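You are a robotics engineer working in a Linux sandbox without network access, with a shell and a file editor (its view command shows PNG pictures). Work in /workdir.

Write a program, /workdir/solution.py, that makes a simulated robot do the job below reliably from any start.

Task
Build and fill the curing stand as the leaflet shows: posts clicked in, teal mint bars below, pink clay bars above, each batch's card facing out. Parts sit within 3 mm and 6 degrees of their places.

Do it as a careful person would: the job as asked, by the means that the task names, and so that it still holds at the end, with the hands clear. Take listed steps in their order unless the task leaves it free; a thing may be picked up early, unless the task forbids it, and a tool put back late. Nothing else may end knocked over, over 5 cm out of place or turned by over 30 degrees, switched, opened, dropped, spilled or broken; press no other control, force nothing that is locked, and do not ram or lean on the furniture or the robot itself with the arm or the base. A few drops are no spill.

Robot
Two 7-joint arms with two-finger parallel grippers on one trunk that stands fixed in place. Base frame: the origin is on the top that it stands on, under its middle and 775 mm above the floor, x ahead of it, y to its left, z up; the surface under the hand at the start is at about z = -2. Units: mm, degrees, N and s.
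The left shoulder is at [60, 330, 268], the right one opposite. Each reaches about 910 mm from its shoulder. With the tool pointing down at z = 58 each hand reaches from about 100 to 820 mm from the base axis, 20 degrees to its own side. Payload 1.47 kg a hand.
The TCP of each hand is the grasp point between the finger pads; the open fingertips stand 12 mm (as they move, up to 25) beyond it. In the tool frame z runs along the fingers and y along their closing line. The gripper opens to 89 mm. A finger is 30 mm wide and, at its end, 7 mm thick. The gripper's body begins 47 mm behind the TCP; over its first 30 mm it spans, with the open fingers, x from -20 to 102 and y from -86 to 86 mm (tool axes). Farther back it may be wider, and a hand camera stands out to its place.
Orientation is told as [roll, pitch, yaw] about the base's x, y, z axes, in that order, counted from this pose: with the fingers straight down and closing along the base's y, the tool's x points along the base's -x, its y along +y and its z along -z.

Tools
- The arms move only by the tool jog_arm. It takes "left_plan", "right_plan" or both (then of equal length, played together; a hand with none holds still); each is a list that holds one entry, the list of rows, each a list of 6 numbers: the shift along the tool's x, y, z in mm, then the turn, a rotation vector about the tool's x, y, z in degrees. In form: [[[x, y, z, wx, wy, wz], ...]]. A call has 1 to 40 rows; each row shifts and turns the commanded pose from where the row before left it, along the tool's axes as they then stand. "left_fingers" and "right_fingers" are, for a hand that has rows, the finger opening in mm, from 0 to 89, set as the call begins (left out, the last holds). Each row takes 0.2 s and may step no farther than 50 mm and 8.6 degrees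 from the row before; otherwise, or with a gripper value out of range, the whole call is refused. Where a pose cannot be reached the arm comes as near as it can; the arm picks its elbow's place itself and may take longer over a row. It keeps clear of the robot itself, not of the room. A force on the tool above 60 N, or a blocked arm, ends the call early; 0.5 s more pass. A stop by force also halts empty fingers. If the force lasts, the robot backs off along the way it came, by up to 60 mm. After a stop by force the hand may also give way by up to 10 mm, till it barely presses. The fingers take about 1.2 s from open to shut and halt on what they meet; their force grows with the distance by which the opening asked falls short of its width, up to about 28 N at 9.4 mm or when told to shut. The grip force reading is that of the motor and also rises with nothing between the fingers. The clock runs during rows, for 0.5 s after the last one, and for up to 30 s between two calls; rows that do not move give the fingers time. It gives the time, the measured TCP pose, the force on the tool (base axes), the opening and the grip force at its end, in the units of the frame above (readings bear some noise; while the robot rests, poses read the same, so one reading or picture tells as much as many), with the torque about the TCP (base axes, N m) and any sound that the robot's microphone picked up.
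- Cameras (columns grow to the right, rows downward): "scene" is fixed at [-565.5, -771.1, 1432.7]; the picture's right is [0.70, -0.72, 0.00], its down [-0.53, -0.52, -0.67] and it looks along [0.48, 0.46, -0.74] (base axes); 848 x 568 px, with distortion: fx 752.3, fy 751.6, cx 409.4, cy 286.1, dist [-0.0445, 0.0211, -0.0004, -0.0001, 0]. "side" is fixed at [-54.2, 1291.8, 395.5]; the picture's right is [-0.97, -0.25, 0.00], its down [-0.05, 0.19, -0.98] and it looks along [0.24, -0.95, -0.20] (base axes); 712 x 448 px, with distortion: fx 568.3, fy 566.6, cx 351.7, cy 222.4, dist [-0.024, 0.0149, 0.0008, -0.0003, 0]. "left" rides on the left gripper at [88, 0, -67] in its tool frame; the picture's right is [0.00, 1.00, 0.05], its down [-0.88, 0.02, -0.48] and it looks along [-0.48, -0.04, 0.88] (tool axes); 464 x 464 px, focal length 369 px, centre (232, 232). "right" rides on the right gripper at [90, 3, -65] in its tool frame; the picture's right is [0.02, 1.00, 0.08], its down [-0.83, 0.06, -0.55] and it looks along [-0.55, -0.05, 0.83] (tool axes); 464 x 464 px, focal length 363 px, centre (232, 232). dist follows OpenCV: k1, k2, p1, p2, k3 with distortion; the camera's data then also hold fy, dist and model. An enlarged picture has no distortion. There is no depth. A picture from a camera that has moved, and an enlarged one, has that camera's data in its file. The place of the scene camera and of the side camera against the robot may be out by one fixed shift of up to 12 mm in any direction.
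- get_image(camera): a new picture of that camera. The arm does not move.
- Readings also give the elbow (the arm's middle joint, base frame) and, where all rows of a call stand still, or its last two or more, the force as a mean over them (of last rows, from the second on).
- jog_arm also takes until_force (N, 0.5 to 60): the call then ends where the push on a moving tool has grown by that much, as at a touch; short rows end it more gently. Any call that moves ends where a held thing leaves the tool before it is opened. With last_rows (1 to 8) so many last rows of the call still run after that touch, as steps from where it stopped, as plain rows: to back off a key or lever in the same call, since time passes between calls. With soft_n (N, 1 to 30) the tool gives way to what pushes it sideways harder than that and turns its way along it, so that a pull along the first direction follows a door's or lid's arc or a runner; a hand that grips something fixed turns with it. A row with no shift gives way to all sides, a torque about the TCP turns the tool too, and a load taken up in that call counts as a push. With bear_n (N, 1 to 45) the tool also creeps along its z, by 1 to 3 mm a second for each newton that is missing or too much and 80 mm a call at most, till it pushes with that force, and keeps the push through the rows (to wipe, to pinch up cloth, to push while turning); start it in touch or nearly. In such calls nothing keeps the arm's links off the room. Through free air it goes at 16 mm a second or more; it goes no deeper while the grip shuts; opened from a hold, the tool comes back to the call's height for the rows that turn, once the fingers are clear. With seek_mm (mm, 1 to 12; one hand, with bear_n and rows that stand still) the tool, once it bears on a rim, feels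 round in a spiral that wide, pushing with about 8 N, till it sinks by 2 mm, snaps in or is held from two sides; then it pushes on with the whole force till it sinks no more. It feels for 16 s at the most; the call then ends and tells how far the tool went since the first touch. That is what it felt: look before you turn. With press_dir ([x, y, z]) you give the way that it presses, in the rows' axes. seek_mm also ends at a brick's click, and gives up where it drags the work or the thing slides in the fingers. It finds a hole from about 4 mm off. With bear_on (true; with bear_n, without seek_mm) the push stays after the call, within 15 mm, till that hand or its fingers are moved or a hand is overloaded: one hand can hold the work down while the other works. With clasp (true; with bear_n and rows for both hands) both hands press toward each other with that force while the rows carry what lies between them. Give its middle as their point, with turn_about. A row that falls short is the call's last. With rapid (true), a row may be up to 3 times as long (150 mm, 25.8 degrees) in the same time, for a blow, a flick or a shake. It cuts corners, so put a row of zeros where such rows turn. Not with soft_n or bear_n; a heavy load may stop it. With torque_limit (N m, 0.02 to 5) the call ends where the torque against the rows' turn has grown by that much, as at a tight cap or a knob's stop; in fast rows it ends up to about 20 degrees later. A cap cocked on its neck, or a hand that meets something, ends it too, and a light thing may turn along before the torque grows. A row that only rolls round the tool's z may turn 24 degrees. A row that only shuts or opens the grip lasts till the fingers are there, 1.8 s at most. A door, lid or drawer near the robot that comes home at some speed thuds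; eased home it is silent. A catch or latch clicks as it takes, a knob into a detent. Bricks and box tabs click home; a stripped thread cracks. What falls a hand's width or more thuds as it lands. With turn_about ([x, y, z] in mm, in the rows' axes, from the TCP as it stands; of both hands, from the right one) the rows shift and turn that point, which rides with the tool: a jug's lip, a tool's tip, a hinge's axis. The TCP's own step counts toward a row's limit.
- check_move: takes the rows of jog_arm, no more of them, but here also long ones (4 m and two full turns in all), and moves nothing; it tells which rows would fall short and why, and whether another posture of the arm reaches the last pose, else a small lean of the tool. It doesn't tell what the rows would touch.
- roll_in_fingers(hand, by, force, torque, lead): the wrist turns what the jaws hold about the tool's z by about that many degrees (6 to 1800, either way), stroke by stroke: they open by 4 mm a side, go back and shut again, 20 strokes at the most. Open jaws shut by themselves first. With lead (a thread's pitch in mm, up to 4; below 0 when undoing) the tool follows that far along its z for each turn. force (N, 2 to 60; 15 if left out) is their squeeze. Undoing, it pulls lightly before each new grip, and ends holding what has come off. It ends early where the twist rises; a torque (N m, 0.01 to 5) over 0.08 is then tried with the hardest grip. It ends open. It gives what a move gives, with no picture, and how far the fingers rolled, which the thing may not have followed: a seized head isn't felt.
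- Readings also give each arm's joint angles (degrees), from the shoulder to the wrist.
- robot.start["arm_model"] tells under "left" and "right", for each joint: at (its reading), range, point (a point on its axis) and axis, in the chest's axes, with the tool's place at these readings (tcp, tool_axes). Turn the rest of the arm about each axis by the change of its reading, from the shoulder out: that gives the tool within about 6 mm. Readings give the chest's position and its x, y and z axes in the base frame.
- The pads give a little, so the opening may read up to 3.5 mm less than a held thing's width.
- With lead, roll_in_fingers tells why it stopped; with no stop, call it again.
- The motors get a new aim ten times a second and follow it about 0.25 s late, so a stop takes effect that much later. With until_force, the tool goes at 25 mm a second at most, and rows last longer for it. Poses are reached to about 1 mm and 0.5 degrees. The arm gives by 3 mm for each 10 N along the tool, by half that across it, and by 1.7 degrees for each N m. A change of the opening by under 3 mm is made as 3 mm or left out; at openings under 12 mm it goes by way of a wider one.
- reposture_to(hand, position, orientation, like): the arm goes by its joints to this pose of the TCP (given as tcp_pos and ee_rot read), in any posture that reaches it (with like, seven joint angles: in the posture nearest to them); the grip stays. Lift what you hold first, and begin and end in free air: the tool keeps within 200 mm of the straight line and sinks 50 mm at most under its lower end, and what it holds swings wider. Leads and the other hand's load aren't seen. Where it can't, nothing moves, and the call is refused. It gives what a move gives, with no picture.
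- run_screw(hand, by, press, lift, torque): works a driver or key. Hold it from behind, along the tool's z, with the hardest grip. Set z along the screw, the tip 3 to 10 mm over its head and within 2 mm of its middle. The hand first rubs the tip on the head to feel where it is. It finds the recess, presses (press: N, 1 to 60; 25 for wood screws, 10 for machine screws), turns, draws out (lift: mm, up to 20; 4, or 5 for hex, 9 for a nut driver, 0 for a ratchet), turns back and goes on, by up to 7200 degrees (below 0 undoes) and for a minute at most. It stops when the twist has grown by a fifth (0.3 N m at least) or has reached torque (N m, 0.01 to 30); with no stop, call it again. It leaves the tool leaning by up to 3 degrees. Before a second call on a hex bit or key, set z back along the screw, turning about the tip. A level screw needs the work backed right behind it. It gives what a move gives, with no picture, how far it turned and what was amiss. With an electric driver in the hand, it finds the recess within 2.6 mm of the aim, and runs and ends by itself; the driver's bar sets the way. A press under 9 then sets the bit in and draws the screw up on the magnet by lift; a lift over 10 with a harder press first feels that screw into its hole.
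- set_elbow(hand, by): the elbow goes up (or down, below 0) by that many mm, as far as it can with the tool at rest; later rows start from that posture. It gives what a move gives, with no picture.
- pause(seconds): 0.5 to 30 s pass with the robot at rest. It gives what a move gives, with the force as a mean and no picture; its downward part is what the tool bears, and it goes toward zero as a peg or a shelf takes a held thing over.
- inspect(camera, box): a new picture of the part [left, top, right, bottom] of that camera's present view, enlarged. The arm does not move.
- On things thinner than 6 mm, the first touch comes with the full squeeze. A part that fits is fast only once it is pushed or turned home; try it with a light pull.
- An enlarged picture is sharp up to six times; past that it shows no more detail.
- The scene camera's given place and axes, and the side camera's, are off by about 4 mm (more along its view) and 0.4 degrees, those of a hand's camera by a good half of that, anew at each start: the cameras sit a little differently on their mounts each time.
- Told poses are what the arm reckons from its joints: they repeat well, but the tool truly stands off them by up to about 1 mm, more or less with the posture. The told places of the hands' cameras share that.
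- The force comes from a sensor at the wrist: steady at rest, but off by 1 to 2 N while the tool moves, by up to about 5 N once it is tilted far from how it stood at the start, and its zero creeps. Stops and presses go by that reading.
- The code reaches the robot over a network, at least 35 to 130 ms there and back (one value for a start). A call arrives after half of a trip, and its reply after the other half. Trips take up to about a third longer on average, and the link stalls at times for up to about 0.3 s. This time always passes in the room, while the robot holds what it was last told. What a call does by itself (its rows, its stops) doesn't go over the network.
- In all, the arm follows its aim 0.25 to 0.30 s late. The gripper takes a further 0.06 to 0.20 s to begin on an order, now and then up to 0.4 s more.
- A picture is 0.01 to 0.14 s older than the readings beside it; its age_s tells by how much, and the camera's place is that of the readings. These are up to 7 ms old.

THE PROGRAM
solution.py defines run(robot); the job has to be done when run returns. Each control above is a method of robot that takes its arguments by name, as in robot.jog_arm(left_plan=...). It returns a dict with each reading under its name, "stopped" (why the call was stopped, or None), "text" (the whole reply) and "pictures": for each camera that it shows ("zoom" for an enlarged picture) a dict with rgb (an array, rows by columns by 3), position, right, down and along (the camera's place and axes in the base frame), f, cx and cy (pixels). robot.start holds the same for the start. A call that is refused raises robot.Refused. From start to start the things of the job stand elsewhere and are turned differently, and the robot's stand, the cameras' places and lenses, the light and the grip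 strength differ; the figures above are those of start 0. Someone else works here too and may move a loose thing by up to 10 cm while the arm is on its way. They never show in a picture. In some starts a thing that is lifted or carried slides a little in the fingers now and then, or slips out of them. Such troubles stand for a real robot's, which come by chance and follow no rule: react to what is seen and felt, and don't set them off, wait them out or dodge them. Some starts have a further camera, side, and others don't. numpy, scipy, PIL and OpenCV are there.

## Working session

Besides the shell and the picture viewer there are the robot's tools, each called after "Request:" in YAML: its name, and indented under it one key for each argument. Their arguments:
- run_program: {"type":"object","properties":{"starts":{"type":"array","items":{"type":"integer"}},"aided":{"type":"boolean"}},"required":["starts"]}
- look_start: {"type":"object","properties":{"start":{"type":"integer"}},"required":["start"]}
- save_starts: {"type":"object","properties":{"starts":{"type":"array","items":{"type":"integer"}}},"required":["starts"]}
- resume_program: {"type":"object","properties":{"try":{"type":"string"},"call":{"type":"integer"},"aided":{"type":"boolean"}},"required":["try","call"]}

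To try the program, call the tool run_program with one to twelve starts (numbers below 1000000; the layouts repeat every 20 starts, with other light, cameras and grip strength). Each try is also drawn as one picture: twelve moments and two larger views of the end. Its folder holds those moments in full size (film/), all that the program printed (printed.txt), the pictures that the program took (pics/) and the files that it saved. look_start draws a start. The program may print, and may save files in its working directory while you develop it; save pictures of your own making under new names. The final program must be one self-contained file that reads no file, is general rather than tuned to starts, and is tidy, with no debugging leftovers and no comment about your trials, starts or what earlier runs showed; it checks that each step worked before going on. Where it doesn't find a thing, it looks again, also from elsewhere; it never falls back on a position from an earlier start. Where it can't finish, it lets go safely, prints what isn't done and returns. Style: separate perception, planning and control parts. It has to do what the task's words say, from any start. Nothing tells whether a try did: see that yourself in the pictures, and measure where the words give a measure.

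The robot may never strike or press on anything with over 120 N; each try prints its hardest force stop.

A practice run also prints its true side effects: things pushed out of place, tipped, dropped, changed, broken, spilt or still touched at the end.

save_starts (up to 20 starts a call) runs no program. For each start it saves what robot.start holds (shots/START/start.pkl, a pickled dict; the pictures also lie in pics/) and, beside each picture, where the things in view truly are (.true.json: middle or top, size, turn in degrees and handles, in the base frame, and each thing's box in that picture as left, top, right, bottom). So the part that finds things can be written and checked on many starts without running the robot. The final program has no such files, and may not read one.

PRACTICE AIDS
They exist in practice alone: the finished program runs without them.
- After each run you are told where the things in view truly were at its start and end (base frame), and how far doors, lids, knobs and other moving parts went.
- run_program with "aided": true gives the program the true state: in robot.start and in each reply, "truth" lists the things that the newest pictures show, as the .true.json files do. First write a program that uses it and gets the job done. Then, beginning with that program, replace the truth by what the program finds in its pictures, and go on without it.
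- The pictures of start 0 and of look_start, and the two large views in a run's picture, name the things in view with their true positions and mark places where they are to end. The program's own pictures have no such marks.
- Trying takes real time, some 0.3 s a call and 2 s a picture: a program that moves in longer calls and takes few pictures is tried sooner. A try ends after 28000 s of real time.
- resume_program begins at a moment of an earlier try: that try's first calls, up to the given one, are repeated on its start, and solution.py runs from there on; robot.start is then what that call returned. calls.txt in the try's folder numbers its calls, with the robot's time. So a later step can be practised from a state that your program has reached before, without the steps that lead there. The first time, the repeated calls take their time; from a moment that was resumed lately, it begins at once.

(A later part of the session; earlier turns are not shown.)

```bash
cd /workdir && cat src/54_stroke.py src/52_transfer.py
```

```text
# ======================================================================================
# Planning: drawing a part to where it can be gripped
# ======================================================================================

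@dataclass(eq=False)
class Stroke:
    """The fingertips press on a thing and draw it to its goal, while the tool goes from its reach to the end."""
    hand: str
    thing: Thing
    reach: Reach
    end: np.ndarray
    goal: np.ndarray


class StrokePlanner:
    """Finds a straight stroke toward a free spot or, for a card, toward a place where it overhangs the table's edge."""
    CELL, OPENING = 15.0, 28.0

    def __init__(self, planner, thing, seats):
        self.planner, self.scene, self.thing = planner, planner.scene, thing
        self.obstacles = self.scene.obstacles(thing)
        self.goals, self.angle = self.overhangs(seats) if isinstance(thing.shape, Card) else (planner.free_spots(thing), 0.0)

    def overhangs(self, seats):
        """The spots along the table's sides from which the card can be taken to a seat, and the turn that it needs."""
        scene, thing, options = self.scene, self.thing, []
        for yaw in (0, 180):
            flat = turn(z=yaw) @ turn(x=90 * np.sign(thing.pose[2, 1]))
            cards = [Thing(thing.name, LyingCard(scene.scale), "card", scene.ground @ shift(*spot) @ flat)
                     for spot in lattice(scene.extent[:, 0] + [7, -7], range(-400, 201, 50), [1])]
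            with scene.without(thing):
                spots = [card.middle for card in cards
                         if self.planner.room_at(card.middle[None])[0] > 40 and self.planner.picking([card], seats, None)]
            angle = wrap(heading(cards[0].pose[:3, 0]) - heading(thing.pose[:3, 0]))
            nearest = min((np.linalg.norm(spot - thing.middle) for spot in spots), default=np.inf)
            options.append((nearest + abs(angle), spots, angle))
        return min(options, key=lambda option: option[0])[1:]

    def way_lengths(self, points):
        """How far it is from each point to a goal, with narrow ways counting more."""
        low, high = self.scene.extent
        xs, ys = (np.arange(start, end + self.CELL, self.CELL) for start, end in zip(low, high))
        spots = apply(self.scene.ground, lattice(xs, ys, [0]))
        tolls = self.CELL * np.interp(self.planner.room_at(spots, self.thing), [15, 30, 50], [12, 2, 1]).reshape(len(xs), -1)
        lengths = np.min([np.linalg.norm(spots - spot, axis=1) for spot in self.goals], 0).reshape(tolls.shape)
        lengths[lengths > 2 * self.CELL] = 1e6
        for _ in xs:
            lengths = np.minimum(lengths, ndimage.minimum_filter(lengths, 3) + tolls)
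        cells = (apply(inverse(self.scene.ground), points)[:, :2] - low) / self.CELL
        return ndimage.map_coordinates(lengths, cells.T, order=1, mode="nearest")

    def moves(self):
        """Level ways for the thing, each with a turn and the angle that is then still to be turned."""
        thing, angle = self.thing, self.angle
        if isinstance(thing.shape, Post):
            ways = apply(turn(z=heading(thing.pose[:3, 2])), lattice(np.arange(-240, 241, 40), (-12, 0, 12), [0]))
        else:
            ways = [apply(turn(z=angle), length * EX) for angle in range(0, 360, 15) for length in (0, 25, 50, 100, 170, 260)]
        inner = self.scene.area(600, rim=-45)
        ways = [way for way in np.unique(ways, axis=0) if inner.distance(thing.middle + way + 20 * EZ) < 0]
        if isinstance(thing.shape, LyingCard):
            ways += [(spot - thing.middle) * [1, 1, 0] for spot in self.goals if 2 < np.linalg.norm(spot - thing.middle) < 130]
        for way in ways:
            for turned in {np.clip(angle, -most, most) for most in (0, 45, 100)}:
                at_brink = inner.distance(thing.middle + way + 20 * EZ) > 0
                if (way.any() or abs(turned) > 3) and (not at_brink or (turned == angle and abs(angle) < 45)):
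                    yield way, turned, abs(angle - turned)

    def drawn(self, pose, way, angle):
        """The poses along a stroke for what starts at this one."""
        return [shift(*share * way) @ turn_about(self.thing.middle, z=share * angle) @ pose for share in np.linspace(0, 1, 11)]

    def settled(self, pose):
        """The pose that the thing has when it comes down from this one to lie on the table."""
        up = max(np.r_[pose[:3, :3].T, -pose[:3, :3].T], key=lambda axis: axis[2])
        pose = turn_about(self.thing.at(pose).middle, *unit(np.cross(up, EZ)) * angle_between(up, EZ)) @ pose
        return raised(pose, self.scene.floor - self.thing.shape.underside(pose))

    def is_free(self, way, angle):
        """Whether the thing runs into nothing that it does not already touch."""
        gaps = self.obstacles.gaps(self.drawn(raised(self.thing.pose, 4), way, angle), self.thing.shape.boxes)
        return gaps.min() > min(gaps[0] - 1, 2)

    def touches(self):
        """Cost, hand and tool pose of the best ways to set both fingertips on the thing, in line with its length."""
        thing, box, planner = self.thing, self.thing.boxes[0], self.planner
        longest = np.argmax(box.size * (1 - abs(box.pose[2, :3])))
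        length, spare = box.pose[:3, longest], (box.size[longest] - self.OPENING) / 2 - 8
        top = thing.middle + np.min(box.size / 2 / np.maximum(abs(box.pose[2, :3]), 0.01)) * EZ
        tips = [(pitch, np.sign(pitch) * PAD_WIDTH / 2) for pitch in PITCHES[:9]]
        tips += itertools.product(PITCHES[:5 if isinstance(thing.shape, Post) else 1], (10, -10))
        ways = [(abs(pitch) / 8 + abs(aside) / 20 + abs(along),
                 tool_pose(top + along * spare * length, heading(length) + turned, pitch)
                 @ shift(aside, 0, -fingertip_depth(self.OPENING)))
                for (pitch, aside), turned, along in itertools.product(tips, (90, -90), (0, 1, -1))]
        tightness = planner.tightness([raised(tool, 6) for _, tool in ways], self.OPENING, self.obstacles, 0.0)
        ways = sorted(((cost + extra, tool) for (cost, tool), extra in zip(ways, tightness) if np.isfinite(extra)),
                      key=lambda way: way[0])
        for hand in HANDS:
            space = planner.space(hand, self.obstacles)
            yield from itertools.islice(((cost, hand, tool) for cost, tool in ways
                                         if np.isfinite(space.posture([raised(tool, HOVER), tool])[1])), 8)

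    def best(self, busy_hand, whim):
        thing, planner = self.thing, self.planner
        moves = [move for move in self.moves() if self.is_free(*move[:2])] if self.goals else []
        if not moves:
            return None
        now, *then = self.way_lengths(thing.middle + np.array([np.zeros(3)] + [move[0] for move in moves]))
        gains = [(now - length) / 30 + abs(turned) / 25 + 3 * (length < self.CELL and not rest)
                 for length, (_, turned, rest) in zip(then, moves)]
        options = [(max(gains) - gain + cost + 0.6 * (hand != busy_hand) + whim * CHANCE.random(), (hand, tool, way, angle))
                   for (cost, hand, tool), (gain, (way, angle, _)) in itertools.product(self.touches(), zip(gains, moves))
                   if gain > 0.3]

        def evaluate(least, hand, tool, way, angle):
            # A post rolls sideways under the fingers, and only half as far as they go.
            rolled = (way - way @ thing.pose[:3, 2] * thing.pose[:3, 2]) * [1, 1, 0] * isinstance(thing.shape, Post)
            tools = self.drawn(tool, way + rolled, angle)
            tightness = planner.tightness([raised(pose, 6) for pose in tools], self.OPENING, self.obstacles, 0.0).max()
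            if not np.isfinite(tightness + planner.stretch(hand, tools[-1])):
                return None
            poses = [raised(tool, HOVER), *tools[::2], raised(tools[-1], HOVER)]
            posture, strain = planner.space(hand, self.obstacles).posture(poses)
            goal = self.settled(self.drawn(thing.pose, way, angle)[-1])
            return least + tightness / 2 + strain, Stroke(hand, thing, Reach(tool, posture, strain), tools[-1], goal)

        return cheapest(options, evaluate)


# ======================================================================================
# Planning: how to take a part and how to set it down
# ======================================================================================

HOVER, LOOK = 95.0, 55.0
PITCHES = (0, 10, -10, 20, -20, 30, -30, 42, -42, 55, -55, 66, -66)


def backed_off(tool, distance):
    """The pose from which the fingers come down to a grip without moving along their closing line."""
    return shift(*distance * unit(EZ - tool[2, 1] * tool[:3, 1])) @ tool


@dataclass
class Handling:
    """How far the open fingers stand off a kind of part, and how near they may come to other things."""
    taking: float
    leaving: float
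    least_gap: float


HANDLING = {Bar: Handling(7.0, 3.5, 1.5), Post: Handling(7.0, 4.0, 1.5), Shelf: Handling(6.0, 3.0, 1.5),
            Card: Handling(6.0, 2.0, -3.0), WaitingCard: Handling(6.0, 2.0, -3.0), LyingCard: Handling(33.5, 2.0, -3.0)}


def handling(thing):
    return HANDLING[type(thing.shape)]


def slant(tool):
    return angle_between(tool[:3, 2], -EZ)


def slant_cost(tool):
    return slant(tool) / 15 + max(0, slant(tool) - 50) / 4


@dataclass(eq=False)
class Reach:
    """A pose of the tool, and the posture in which the arm hovers over it."""
    tool: np.ndarray
    posture: np.ndarray
    cost: float


@dataclass(eq=False)
class Placing:
    seat: Seat
    goal: np.ndarray
    reach: Reach


@dataclass(eq=False)
class Picking:
    hand: str
    thing: Thing
    width: float
    reach: Reach
    seats: list
    cost: float


def first(results):
    return next(filter(None, results), None)


def cheapest(options, evaluate):
    """The best result for options that come with a least cost; evaluate gives a cost and a result, or None.

    The costlier the best result so far, the more further options are tried.
    """
    best, result, further = np.inf, None, 0
    for least, option in sorted(options, key=lambda entry: entry[0]):
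        if least >= best or further > 6 + 4 * best:
            break
        outcome = evaluate(least, *option)
        further += result is not None
        if outcome and outcome[0] < best:
            best, result = outcome
    return result


class Planner:
    """Chooses hand, grip and seat. It counts on the other arm being parked."""

    def __init__(self, scene, chains, shunned):
        self.scene, self.chains, self.shunned = scene, chains, shunned
        self.parked = {hand: self.parking(chain) for hand, chain in chains.items()}

    def parking(self, chain):
        """A posture with the hand high up beside the robot, and the elbow out of the other arm's way."""
        space, side = Space(chain, self.scene.obstacles(), np.zeros((0, 4))), np.sign(chain.shoulder[1])
        options = []
        for out, swing, yaw in itertools.product((400, 310, 220), side * np.array([105, 80, 130, 155]), (180, 90, -90)):
            pose = level_pose(chain.shoulder * [1, 1, 0], swing) @ tool_pose([out, 0, 380], yaw)
            posture, strain = space.posture([pose])
            options.append((strain - out / 100 - space.obstacles.gaps(pose, gripper_shape(FULL_OPENING))[0], posture))
        return min(options, key=lambda option: option[0])[1]

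    def space(self, hand, obstacles):
        other = HANDS[1 - HANDS.index(hand)]
        return Space(self.chains[hand], obstacles, self.chains[other].body(self.parked[other]), (), self.shunned[hand])

    def stretch(self, hand, tool):
        """The cost of reaching far; infinite beyond the arm's length."""
        distance = np.linalg.norm(apply(tool, -150 * EZ) - self.chains[hand].shoulder)
        return max(0.0, distance - 450) / 200 if distance < 770 else np.inf

    @staticmethod
    def tightness(tools, opening, obstacles, least_gap):
        """For each tool pose, the cost of how near the hand comes to things on its way there."""
        paths = np.array([[backed_off(tool, distance) for distance in (0, 20, 45, 70, HOVER)] for tool in tools])
        fingers, hand = (obstacles.gaps(paths, shape).reshape(len(tools), -1).min(1)
                         for shape in (finger_boxes(opening), hand_boxes(opening)))
        cost = np.maximum(0, 9 - fingers) / 4 + np.maximum(0, 22 - hand) / 8
        return np.where((fingers > least_gap) & (hand > 6), cost, np.inf)

    def grips(self, thing, obstacles):
        """Cost, tool pose and width of each grip for which the hand has room."""
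        pose, lying = thing.lifted, isinstance(thing.shape, LyingCard)
        for pinch in thing.shape.pinches(pose[2, :3]):
            axis, point = pose[:3, :3] @ pinch.axis, apply(pose, pinch.point)
            if lying or abs(axis[2]) < 0.72:
                down, tools = unit(axis[2] * axis - EZ), []
                for closing, pitch in itertools.product((axis, -axis), [0] if lying else PITCHES):
                    tips = shift(*point)
                    tips[:3, :3] = np.c_[np.cross(closing, down), closing, down]
                    lift = max(0, PAD_WIDTH / 2 * np.sin(np.radians(abs(pitch))) + 2.5 - pinch.below)
                    tools.append(tips @ nudge([0, 0, -lift, 0, pitch, 0]) @ shift(z=-fingertip_depth(pinch.width)))
                opening = min(pinch.width + 2 * handling(thing).taking, FULL_OPENING)
                for tool, cost in zip(tools, self.tightness(tools, opening, obstacles, 2.2 if lying else 1.0)):
                    if np.isfinite(cost):
                        yield cost + pinch.cost + slant_cost(tool), tool, pinch.width

    def placing(self, hand, thing, held, width, seats):
        """The best way to bring a thing, which has the pose held in the tool frame, to one of the seats."""
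        obstacles, ways = self.scene.obstacles(thing), []
        for (index, seat), turned in itertools.product(enumerate(seats), thing.shape.SYMMETRIES):
            tool = seat.pose @ turned @ inverse(held)
            cost = index / 30 + slant_cost(tool) + self.stretch(hand, tool)
            if np.isfinite(cost) and slant(tool) < (35 if seat.rack and isinstance(thing.shape, Bar) else 75):
                ways.append((cost, seat, seat.pose @ turned, tool))
        if not ways:
            return None
        rules, space = handling(thing), self.space(hand, obstacles)
        tightness = np.maximum(*(self.tightness([way[3] for way in ways], opening, obstacles, rules.least_gap)
                                 for opening in (width, width + 2 * rules.leaving)))

        def evaluate(least, seat, goal, tool):
            posture, strain = space.posture([backed_off(tool, HOVER), tool])
            return least + strain, Placing(seat, goal, Reach(tool, posture, least + strain))

        return cheapest([(way[0] + cost, way[1:]) for way, cost in zip(ways, tightness)], evaluate)

    def picking(self, things, seats, busy_hand, whim=0.0):
        """The best way to take one of the things to one of the seats. A whim varies the choice after a failure."""
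        options = []
        for thing in things:
            obstacles = self.scene.obstacles(thing)
            for (cost, tool, width), hand in itertools.product(self.grips(thing, obstacles), HANDS):
                cost += self.stretch(hand, tool) + 0.6 * (hand != busy_hand) + whim * CHANCE.random()
                options.append((cost, (hand, thing, obstacles, tool, width)))

        def evaluate(least, hand, thing, obstacles, tool, width):
            posture, strain = self.space(hand, obstacles).posture([backed_off(tool, HOVER), tool])
            placing = posture is not None and self.placing(hand, thing, inverse(tool) @ thing.lifted, width, seats)
            if placing:
                cost = least + strain + placing.reach.cost
                return cost, Picking(hand, thing, width, Reach(tool, posture, strain), seats, cost)
            return None

        return cheapest(options, evaluate)

    def next_move(self, things, seats, busy_hand, whim):
        """A picking or a stroke that helps to bring one of the things to a seat, or None.

        A thing that cannot be taken there is moved to a free spot for a new grip, or else drawn out into the open.
        For either, a neighbour may have to go first.
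        """
        def aside(thing):
            return first(self.picking([thing], free, busy_hand, whim) for free in self.free_seats(thing))

        def by_gripping():
            return self.picking(things, seats, busy_hand, whim) or first(map(aside, things))

        def by_drawing():
            return first(StrokePlanner(self, thing, seats).best(busy_hand, whim) for thing in things)

        def making_room(other, way):
            with self.scene.without(other):
                helps = way()
            return helps and aside(other)

        distances = {other: min(np.linalg.norm((other.position - thing.position)[:2]) for thing in things)
                     for other in self.scene.things if other not in self.scene.seated + things and other.shape.FREE_STANCES}
        neighbours = [other for other in sorted(distances, key=distances.get) if distances[other] < 200]
        return first(way() or first(making_room(other, way) for other in neighbours) for way in (by_gripping, by_drawing))

    def room_at(self, spots, without=None):
        """For spots on the table, the distance to the nearest thing or foot of the robot."""
        feet = np.array([chain.shoulder[:2] for chain in self.chains.values()] + [MAST_BALLS[0, :2]])
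        others = Obstacles([box for box in self.scene.obstacles(without).boxes if box is not self.scene.table])
        return np.c_[others.distances(spots + 10 * EZ), np.linalg.norm(spots[:, None, :2] - feet, axis=2) - [110, 110, 90]].min(1)

    def free_spots(self, thing):
        """Some spots on the table where a thing can rest free, if possible in easy reach."""
        scene, shoulders = self.scene, np.array([chain.shoulder for chain in self.chains.values()])
        spots = apply(scene.ground, lattice(range(-600, 601, 25), range(-500, 201, 25), [0]))
        spots = spots[scene.area(200).distance(spots + 100 * EZ) < -60]
        room, reaches = self.room_at(spots), np.linalg.norm((spots[:, None] - shoulders)[..., :2], axis=2)
        costs = (np.maximum(abs(reaches - 460) - 180, 0).sum(1) / 100 + np.maximum(120 - room, 0) / 25
                 + np.linalg.norm(spots - thing.position, axis=1) / 1000)
        chosen = []
        for index in np.argsort(costs):
            if room[index] > 70 and len(chosen) < 8 and all(np.linalg.norm(spots[index] - spot) > 70 for spot in chosen):
                chosen.append(spots[index])
        return chosen

    def free_seats(self, thing):
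        """Places for a thing on free spots; one list for each stance."""
        scene, chosen = self.scene, self.free_spots(thing)
        for stance, yaws in thing.shape.FREE_STANCES:
            middle = thing.at(stance).middle
            resting = shift(-middle[0], -middle[1], scene.floor - thing.shape.underside(stance)) @ stance
            yield [Seat(thing.name, level_pose([*spot[:2], 0], yaw) @ resting) for spot in chosen for yaw in yaws]

    def pressing(self, thing, point, yaws, busy_hand):
        """The hand and the reach for pressing on a point of a thing with shut fingertips, at the first yaw that suits."""
        obstacles = self.scene.obstacles(thing)
        tools = [tool_pose(point + fingertip_depth(0) * EZ, yaw) for yaw in yaws]
        costs = self.tightness(tools, 0, obstacles, 0.0) + np.arange(len(tools)) / 6

        def evaluate(least, hand, tool):
            posture, strain = self.space(hand, obstacles).posture([backed_off(tool, LOOK), tool])
            return least + strain, (hand, Reach(tool, posture, strain))

        return cheapest([(cost + 3 * (hand != busy_hand), (hand, tool)) for cost, tool in zip(costs, tools) for hand in HANDS],
                        evaluate)
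```

```bash
cd /workdir && cat src/60_arm.py src/62_pilot.py src/64_fitting.py
```

```text
# ======================================================================================
# Control: arms and cameras
# ======================================================================================

class Trouble(Exception):
    """A step did not work out; the job looks again and goes on."""


class Slip(Exception):
    """A held thing has left the fingers."""


class Rig:
    """The robot and its latest readings."""

    def __init__(self, robot):
        self.robot = robot
        self.readings, self.clicked = dict(robot.start), False
        self.arms = [Arm(self, hand) for hand in HANDS]

    def call(self, control, **arguments):
        reply = getattr(self.robot, control)(**arguments)
        self.readings.update(reply)
        self.clicked |= any(line.startswith("heard") and ("snap" in line or "click" in line)
                            for line in reply["text"].splitlines())
        return reply

    def arm(self, hand):
        return self.arms[HANDS.index(hand)]

    def other(self, arm):
        return self.arms[1 - self.arms.index(arm)]

    def balls(self, looking=None):
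        """Balls that cover the robot, but for the hand that looks."""
        bodies = [arm.chain.body(arm.joints)[:len(ARM_BALLS) if arm is looking else None] for arm in self.arms]
        return np.concatenate(bodies + [MAST_BALLS])


class Arm:
    """One arm with its gripper and camera."""
    STILL = [0.0] * 6

    def __init__(self, rig, hand):
        self.rig, self.hand = rig, hand
        start = rig.robot.start
        self.chain = Chain(start["arm_model"][hand], np.array(start["chest position"]))
        picture = rig.robot.get_image(camera=hand)["pictures"][hand]
        self.mount = Mount(inverse(self.pose) @ camera_pose(picture))
        self.focal, self.centre = picture["f"], np.array([picture["cx"], picture["cy"]])
        self.picture_size = np.array(picture["rgb"].shape[1::-1])
        self.aim, self.load, self.least_opening = self.pose, [], 0.0
        self.shunned, self.visited = [], []

    def reading(self, name):
        return np.array(self.rig.readings[f"{self.hand}_{name}"], float)

    @property
    def pose(self):
        pose = shift(*self.reading("tcp_pos"))
        pose[:3, :3] = Rotation.from_euler("xyz", self.reading("ee_rot"), degrees=True).as_matrix()
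        return pose @ TOOL_DOWN

    @property
    def joints(self):
        return self.reading("joint angles")

    @property
    def opening(self):
        return float(self.reading("width"))

    @property
    def force(self):
        return self.reading("force")

    @property
    def shape(self):
        return gripper_shape(self.opening) + self.load

    def call(self, control, **arguments):
        """Gives the robot an order for this arm, and notices if its load is gone afterwards."""
        reply = self.rig.call(control, **arguments)
        if self.load and ("left the tool" in (reply["stopped"] or "") or self.opening < self.least_opening):
            self.aim, self.load = self.pose, []
            raise Slip
        return reply

    def jog(self, rows, opening=None, **options):
        """Plays the rows, in several calls if need be, and returns the last reply."""
        if opening is not None:
            options[f"{self.hand}_fingers"] = float(np.clip(opening, 0, FULL_OPENING))
        for first in range(0, len(rows), 40):
            options[f"{self.hand}_plan"] = [np.array(rows[first:first + 40], float).tolist()]
            reply = self.call("jog_arm", **options)
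            if reply["stopped"]:
                break
        start = self.aim
        for row in rows:
            self.aim = self.aim @ nudge(row)
        if reply["stopped"]:
            way = origin(self.aim) - origin(start)
            self.aim = blend(start, self.aim, (origin(self.pose) - origin(start)) @ way / (way @ way + 1e-6))
        give = 1.5 if reply["stopped"] else 6.0 + np.linalg.norm(self.force)
        if "bear_n" in options or "soft_n" in options or not self.is_at(self.aim, give):
            self.aim = self.pose
        return reply

    def is_at(self, pose, within):
        return abs(step_between(pose, self.pose)).max() < within

    def rows_through(self, poses, stride=25.0, swing=7.0):
        """Rows from the commanded pose through the given ones, none longer than stride and swing."""
        rows = []
        for start, end in zip([self.aim] + poses, poses):
            step = step_between(start, end)
            count = 1 + int(max(np.linalg.norm(step[:3]) / stride, np.linalg.norm(step[3:]) / swing))
            marks = [blend(start, end, share) for share in np.linspace(0, 1, count + 1)]
            rows += [step_between(a, b) for a, b in zip(marks, marks[1:])]
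        return rows

    def slide(self, pose, opening=None, stride=25.0, swing=7.0, rest=0, **options):
        """Moves straight to a pose and stands still for some rows."""
        return self.jog(self.rows_through([pose], stride, swing) + [self.STILL] * rest, opening, **options)

    def back_off(self, distance, gently):
        """Rises away from a grip, slowly over the first part of the way."""
        rows = self.rows_through([backed_off(self.aim, gently)], 7)
        return self.jog(rows + self.rows_through([backed_off(self.aim, distance - gently)]) + [self.STILL])

    def trim(self, pose, points, within):
        """Shifts sideways until the points that ride on the tool are where the pose puts them."""
        for _ in range(6):
            error = (apply(self.pose, points) - apply(pose, points)).mean(0) * [1, 1, 0]
            if np.linalg.norm(error) < within:
                break
            aim = shift(*-0.5 * error) @ self.aim
            self.jog(self.rows_through([raised(aim, 1.5), aim]))

    def set_fingers(self, opening):
        return self.jog([self.STILL] * 2, opening)

    def reposture(self, joints):
        """Goes to a posture by the joints. Returns the reply, or None if the robot declines."""
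        pose = self.chain.tool(joints)[0]
        angles = Rotation.from_matrix((pose @ TOOL_DOWN)[:3, :3]).as_euler("xyz", degrees=True)
        try:
            reply = self.call("reposture_to", hand=self.hand, position=origin(pose).tolist(),
                              orientation=angles.tolist(), like=joints.tolist())
        except self.rig.robot.Refused:
            return None
        self.aim = pose if not reply["stopped"] and self.is_at(pose, 6.0) else self.pose
        return reply

    def follow(self, poses):
        """Leads the tool through the poses if the robot says that it can, and tells whether it arrived."""
        rows = self.rows_through(list(poses))[:40]
        if "fall short" not in self.rig.robot.check_move(**{f"{self.hand}_plan": [np.array(rows).tolist()]})["text"]:
            self.jog(rows)
        return self.is_at(poses[-1], 4.0)

    def picture(self, points=None):
        """A picture from the hand, enlarged around the given points if there are any."""
        if points is None:
            return self.rig.robot.get_image(camera=self.hand)["pictures"][self.hand]
        local = apply(inverse(self.pose @ self.mount.pose), points)
        pixels = local[:, :2] / np.maximum(local[:, 2:], 10) * self.focal + self.centre
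        low, high = np.clip([pixels.min(0), pixels.max(0)], 0, self.picture_size)
        half = np.clip((high - low).max() / 2, self.picture_size.min() / 11, self.picture_size.min() / 2)
        middle = np.clip((low + high) / 2, half, self.picture_size - half)
        box = [int(edge) for edge in np.r_[middle - half, middle + half]]
        return self.rig.robot.inspect(camera=self.hand, box=box)["pictures"]["zoom"]

    def view(self, points=None):
        return View(self.picture(points), self.rig.balls(self), self.mount, self.opening)

    def fingertip_views(self):
        """Enlarged pictures of each fingertip at two openings, each with the fingers that it shows."""
        pairs = []
        for opening in (30.0, FULL_OPENING):
            self.set_fingers(opening)
            for side in (1, -1):
                tip = [0, side * (opening / 2 + 3), fingertip_depth(opening) - 8]
                view = View(self.picture(apply(self.pose, tip + 20 * BALL_POINTS)), [], self.mount)
                pairs.append((view, Thing("fingers", Fingertips(self.opening), "", view.tool)))
        return pairs


class Pilot:
    """Moves one arm at a time through free space, with the other one parked."""

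    def __init__(self, rig):
        self.rig = rig
        self.scene = self.planner = None

    def adopt(self, scene):
        arms = self.rig.arms
        self.scene = scene
        self.planner = Planner(scene, {arm.hand: arm.chain for arm in arms}, {arm.hand: arm.shunned for arm in arms})

    def space(self, arm):
        other = self.rig.other(arm)
        obstacles = self.scene.obstacles() if self.scene else UNSEEN_ROOM
        return Space(arm.chain, obstacles, other.chain.body(other.joints), arm.load, arm.shunned)

    def travel(self, arm, posture):
        """Takes the arm to a posture. One that it cannot get to is shunned from then on."""
        for _ in range(2):
            there = abs(posture - arm.joints).max() < 1
            route = [] if there else self.space(arm).route(arm.joints, posture, arm.shape, arm.visited[-8:])
            halt = posture if route is None else next((joints for joints in route if not self.swing(arm, joints)), None)
            if halt is None:
                arm.visited += route
                return
            arm.shunned.append(halt)
        raise Trouble(f"the {arm.hand} arm found no free way")

    def swing(self, arm, joints, halvings=2):
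        """Turns all joints evenly and tells whether that worked. A way that bows far or is declined is gone in parts."""
        tools = arm.chain.tool(even_turn(arm.joints, joints))
        path = tools[:, :3, 3]
        chord = np.linspace(path[0], path[-1], len(path))
        if np.linalg.norm(path - chord, axis=1).max() < 170 and path[:, 2].min() > chord[:, 2].min() - 35:
            reply = arm.reposture(joints)
            if reply is not None:
                return not reply["stopped"]
            if not halvings:
                return arm.follow(tools[1:])
            halvings -= 1
        return all(self.swing(arm, part, halvings) for part in ((arm.joints + joints) / 2, joints))

    def park(self, arm):
        self.travel(arm, self.planner.parked[arm.hand])

    def touch(self, arm, reach, opening):
        """Lowers the fingertips at the end of a reach and tells whether they met something there."""
        self.park(self.rig.other(arm))
        self.travel(arm, reach.posture)
        arm.set_fingers(opening)
        arm.slide(raised(reach.tool, 25), stride=12, rest=1)
        return bool(arm.slide(raised(reach.tool, -10), stride=1.5, until_force=3)["stopped"])

    def face(self, arm, target, distance, angles):
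        """Turns the hand's camera on a target from one of several directions, each a heading and a slant."""
        space, sight, options = self.space(arm), unit([0, -0.15, 1]), []
        along = arm.mount.pose[:3, :3] @ sight
        for yaw, lean in angles:
            pose = tool_pose([0, 0, 0], yaw, heading([along[2], -along[0]]) - lean)
            pose = shift(*target - apply(pose @ arm.mount.pose, distance * sight)) @ pose
            if space.obstacles.gaps(pose, arm.shape)[0] > 15:
                posture, cost = space.posture([pose], arm.joints)
                options += [(cost + abs(lean - angles[0][1]) / 10, posture)] if cost < 6 else []
        for _, posture in sorted(options, key=lambda option: option[0])[:3]:
            with suppress(Trouble):
                self.travel(arm, posture)
                arm.set_fingers(FULL_OPENING)
                return True
        return False


UNSEEN_ROOM = Obstacles([Box.spanning(np.eye(4), (-1500, -1500, -40), (1500, 1500, 180))])
FROM_ABOVE = list(itertools.product(range(0, 360, 45), (0, 22)))


class Lookout:
    """Takes the pictures from which the scene is known."""
    SURVEY_SPOTS = np.array([(170, -270, 0), (170, 20, 0), (380, 200, 0), (480, 40, 0), (450, -250, 0)], float)

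    def __init__(self, pilot):
        self.pilot, self.rig = pilot, pilot.rig
        self.sides = dict(zip(self.rig.arms, (-1, 1)))
        self.not_found = {}

    def get_to_know(self):
        base, views = self.measure_base()
        scene = Scene(base)
        scene.survey(views)
        self.pilot.adopt(scene)
        return scene

    def measure_base(self):
        """Finds and measures the base and corrects the cameras on it. Gives the base and views of the whole table."""
        base, views, fingertips = self.find_base()
        self.pilot.adopt(Scene(base))
        wide, close = views + self.survey_views(), []
        for turned in (0, 35, -35):
            for arm in self.rig.arms:
                self.study_base(arm, turned, wide, close)
            measured = calibrate(calibrate(base, wide, fingertips, (10, 6, 3)), wide + close, fingertips, (3, 1.5, 1))
            if all(support(measured, [view for view in close if view.mount is arm.mount]) > 0.6 for arm in self.rig.arms):
                return measured, wide
            for arm in self.rig.arms:
                arm.mount.correction = np.eye(4)
        raise Trouble("the base could not be measured")

    def find_base(self):
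        views, fingertips = [], []
        for ahead, aside, yaw in ((400, 130, 25), (330, 300, 0), (480, 200, 45)):
            for arm, side in self.sides.items():
                if self.pilot.face(arm, np.array([ahead, -side * aside, 0]), 600, [(side * yaw, 16)]):
                    views.append(arm.view())
            fingertips = fingertips or [pair for arm in self.rig.arms for pair in arm.fingertip_views()]
            base = find_base(views)
            if base:
                return calibrate(base, views, fingertips, (10, 6, 3, 1.5)), views, fingertips
        raise Trouble("the base is not in sight")

    def study_base(self, arm, turned, wide, close):
        """Adds views of the whole base and of both of its ends from several sides."""
        ground = self.pilot.scene.ground
        self.pilot.park(self.rig.other(arm))
        for around, lean in ((20, 25), (90, 30), (160, 0), (90, -20)):
            yaw = heading(ground[:3, 1]) + self.sides[arm] * around + turned
            if self.pilot.face(arm, apply(ground, 20 * EZ), 410, [(yaw + extra, lean) for extra in (0, 20, -20)]):
                wide.append(arm.view())
                close += [arm.view(apply(ground, [end, 0, 20]) + 60 * BALL_POINTS) for end in (-150, 150)]

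    def survey_views(self, scatter=0.0):
        views = []
        for arm, side in self.sides.items():
            self.pilot.park(self.rig.other(arm))
            for spot in self.SURVEY_SPOTS * [side, 1, 1]:
                target = apply(self.pilot.scene.ground, spot + CHANCE.uniform(-scatter, scatter, 3) * [1, 1, 0])
                if self.pilot.face(arm, target, 520, FROM_ABOVE):
                    views.append(arm.view())
        return views

    def views_around(self, point):
        """Views of a place from up to four sides."""
        views, first = [], CHANCE.uniform(0, 90)
        for arm in sorted(self.rig.arms, key=lambda arm: abs(np.linalg.norm((point - arm.chain.shoulder)[:2]) - 380)):
            for yaw in first + np.arange(0, 360, 90) if len(views) < 3 else []:
                self.pilot.park(self.rig.other(arm))
                if self.pilot.face(arm, point, 430, [(yaw, 20), (yaw + 180, -20), (yaw + 30, 12)]):
                    views.append(arm.view())
        return views

    def look_around(self, point):
        scene = self.pilot.scene
        point = np.r_[point[:2], scene.floor + 40]
        self.update(self.views_around(point), point)

    def find_missing(self):
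        """Looks where something was last seen, and then all over the table from new places."""
        scene = self.pilot.scene
        if scene.last_seen is not None:
            self.look_around(scene.last_seen)
        if scene.missing():
            self.update(self.survey_views(scatter=70), None)
        self.not_found = scene.missing()

    def update(self, views, around):
        scene = self.pilot.scene
        for thing in list(scene.things):
            if around is None or np.linalg.norm((thing.position - around)[:2]) < 200:
                scene.confirm(thing, views)
        for tumbled in (False, True) if views else ():
            scene.find_missing(views, around, tumbled)


# ======================================================================================
# Control: putting a held part into its seat
# ======================================================================================

def height_over(arm, tool):
    return origin(arm.pose)[2] - origin(tool)[2]


def touch_down(arm, tool, depth, foot, within):
    """Lowers the held part until it meets something, and tells how far that is above its seat."""
    above = raised(tool, depth + 6)
    if not arm.slide(above, stride=5, until_force=5)["stopped"]:
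        arm.trim(above, foot, within)
        arm.slide(raised(arm.aim, -depth - 11), stride=1.5, until_force=4)
    return height_over(arm, tool)


def press(arm, force, done):
    """Presses straight down, harder and harder, until done or at that force, and lets up again."""
    start = arm.aim
    for _ in range(16):
        if done() or arm.force[2] > force:
            break
        astray = np.clip(origin(arm.pose) - origin(start) - 0.3 * arm.force, -3, 3)
        arm.slide(shift(-astray[0], -astray[1], -3) @ arm.aim, stride=2.5)
    arm.slide(raised(start, height_over(arm, start)), stride=6)


def set_down(arm, thing, held, tool, depth):
    """Lowers a part into its place. Where it catches on the way in, it is pressed lightly."""
    if 2 < touch_down(arm, tool, depth, [origin(held)], 0.7) < depth - 1.5:
        press(arm, 8, lambda: height_over(arm, tool) < 1.5)
    return abs(height_over(arm, tool)) < 3.5


def seat_post(arm, post, held, tool, depth):
    """Sticks the post into its socket, where it may still have to be pressed home."""
    foot = apply(held, [-Post.LENGTH * post.shape.scale * EZ])
    if depth - 5 < touch_down(arm, tool, depth, foot, 0.8) < depth + 5:
        arm.jog([arm.STILL] * 3, bear_n=8, seek_mm=4, press_dir=(-arm.pose[2, :3]).tolist())
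    return height_over(arm, tool) < depth - 6


def dip(arm, above, depth, across):
    """Lowers the held part from above a rim to a depth below it. If it meets the rim, it feels across for the opening."""
    bottom, lowest = raised(arm.aim, -above - depth), depth
    steps = list(np.diff([0.0, -0.8, -1.5, 0.8, 1.5, 2.2, -2.2, -2.9, 2.9, 0.0]))
    while steps:
        touched = arm.slide(raised(arm.aim, bottom[2, 3] - arm.aim[2, 3]), stride=1, until_force=3)["stopped"]
        height = height_over(arm, bottom)
        if not touched or height < 1.5:
            return True
        if height > lowest - 0.7:
            arm.slide(shift(*steps.pop(0) * across) @ arm.aim)
        lowest = min(lowest, height)
    return False


def edge_up(arm, way, most):
    """Shifts along a way in small steps, by so much at most, until the held part just meets something."""
    before = arm.force
    for _ in range(round(most / 0.6)):
        arm.slide(shift(*0.6 * way) @ arm.aim)
        if (before - arm.force) @ way > 1.5:
            arm.slide(shift(*-0.7 * way) @ arm.aim)
            break


def seat_card(arm, card, held, tool, depth):
    """Feels for the holder's top, dips one corner into the slot, slides it to the slot's end, and swings the rest in.

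    Meanwhile the card leans forward, which keeps the rear finger off the bars.
    """
    goal, tilt = tool @ held, 9
    end = min((1, -1), key=lambda side: slant(goal @ turn(y=-tilt * side) @ inverse(held)))
    corner = shift(x=-end * Card.WIDTH / 2 * card.shape.scale[0])

    def swung(pose, **angles):
        return pose @ held @ corner @ turn(**angles) @ inverse(held @ corner)

    def over(height, back):
        return swung(goal @ shift(4 * end, back, depth + height) @ turn(x=3.5) @ inverse(held), y=-tilt * end)

    arm.slide(over(20, -3), stride=8, swing=3, until_force=4)
    if not arm.slide(over(-6, -3), stride=1.5, until_force=3)["stopped"]:
        return False
    rim = height_over(arm, over(0, -3))
    arm.jog(arm.rows_through([over(rim + 2, -3), over(rim + 2, 0)], 2), until_force=8)
    if not dip(arm, 2, 5, goal[:3, 1]):
        return False
    edge_up(arm, -end * goal[:3, 0], 9)
    arm.slide(swung(arm.aim, y=tilt * end), stride=1.5, swing=1.5)
    arm.slide(raised(arm.aim, -depth), stride=1.5, until_force=5)
    press(arm, 5, lambda: height_over(arm, tool) < rim + 1.5)
    arm.slide(swung(arm.aim, x=-3.5), swing=1)
    return height_over(arm, tool) < rim + 3.5


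SEATING = {Bar: set_down, Post: seat_post, Shelf: set_down, Card: seat_card}
```

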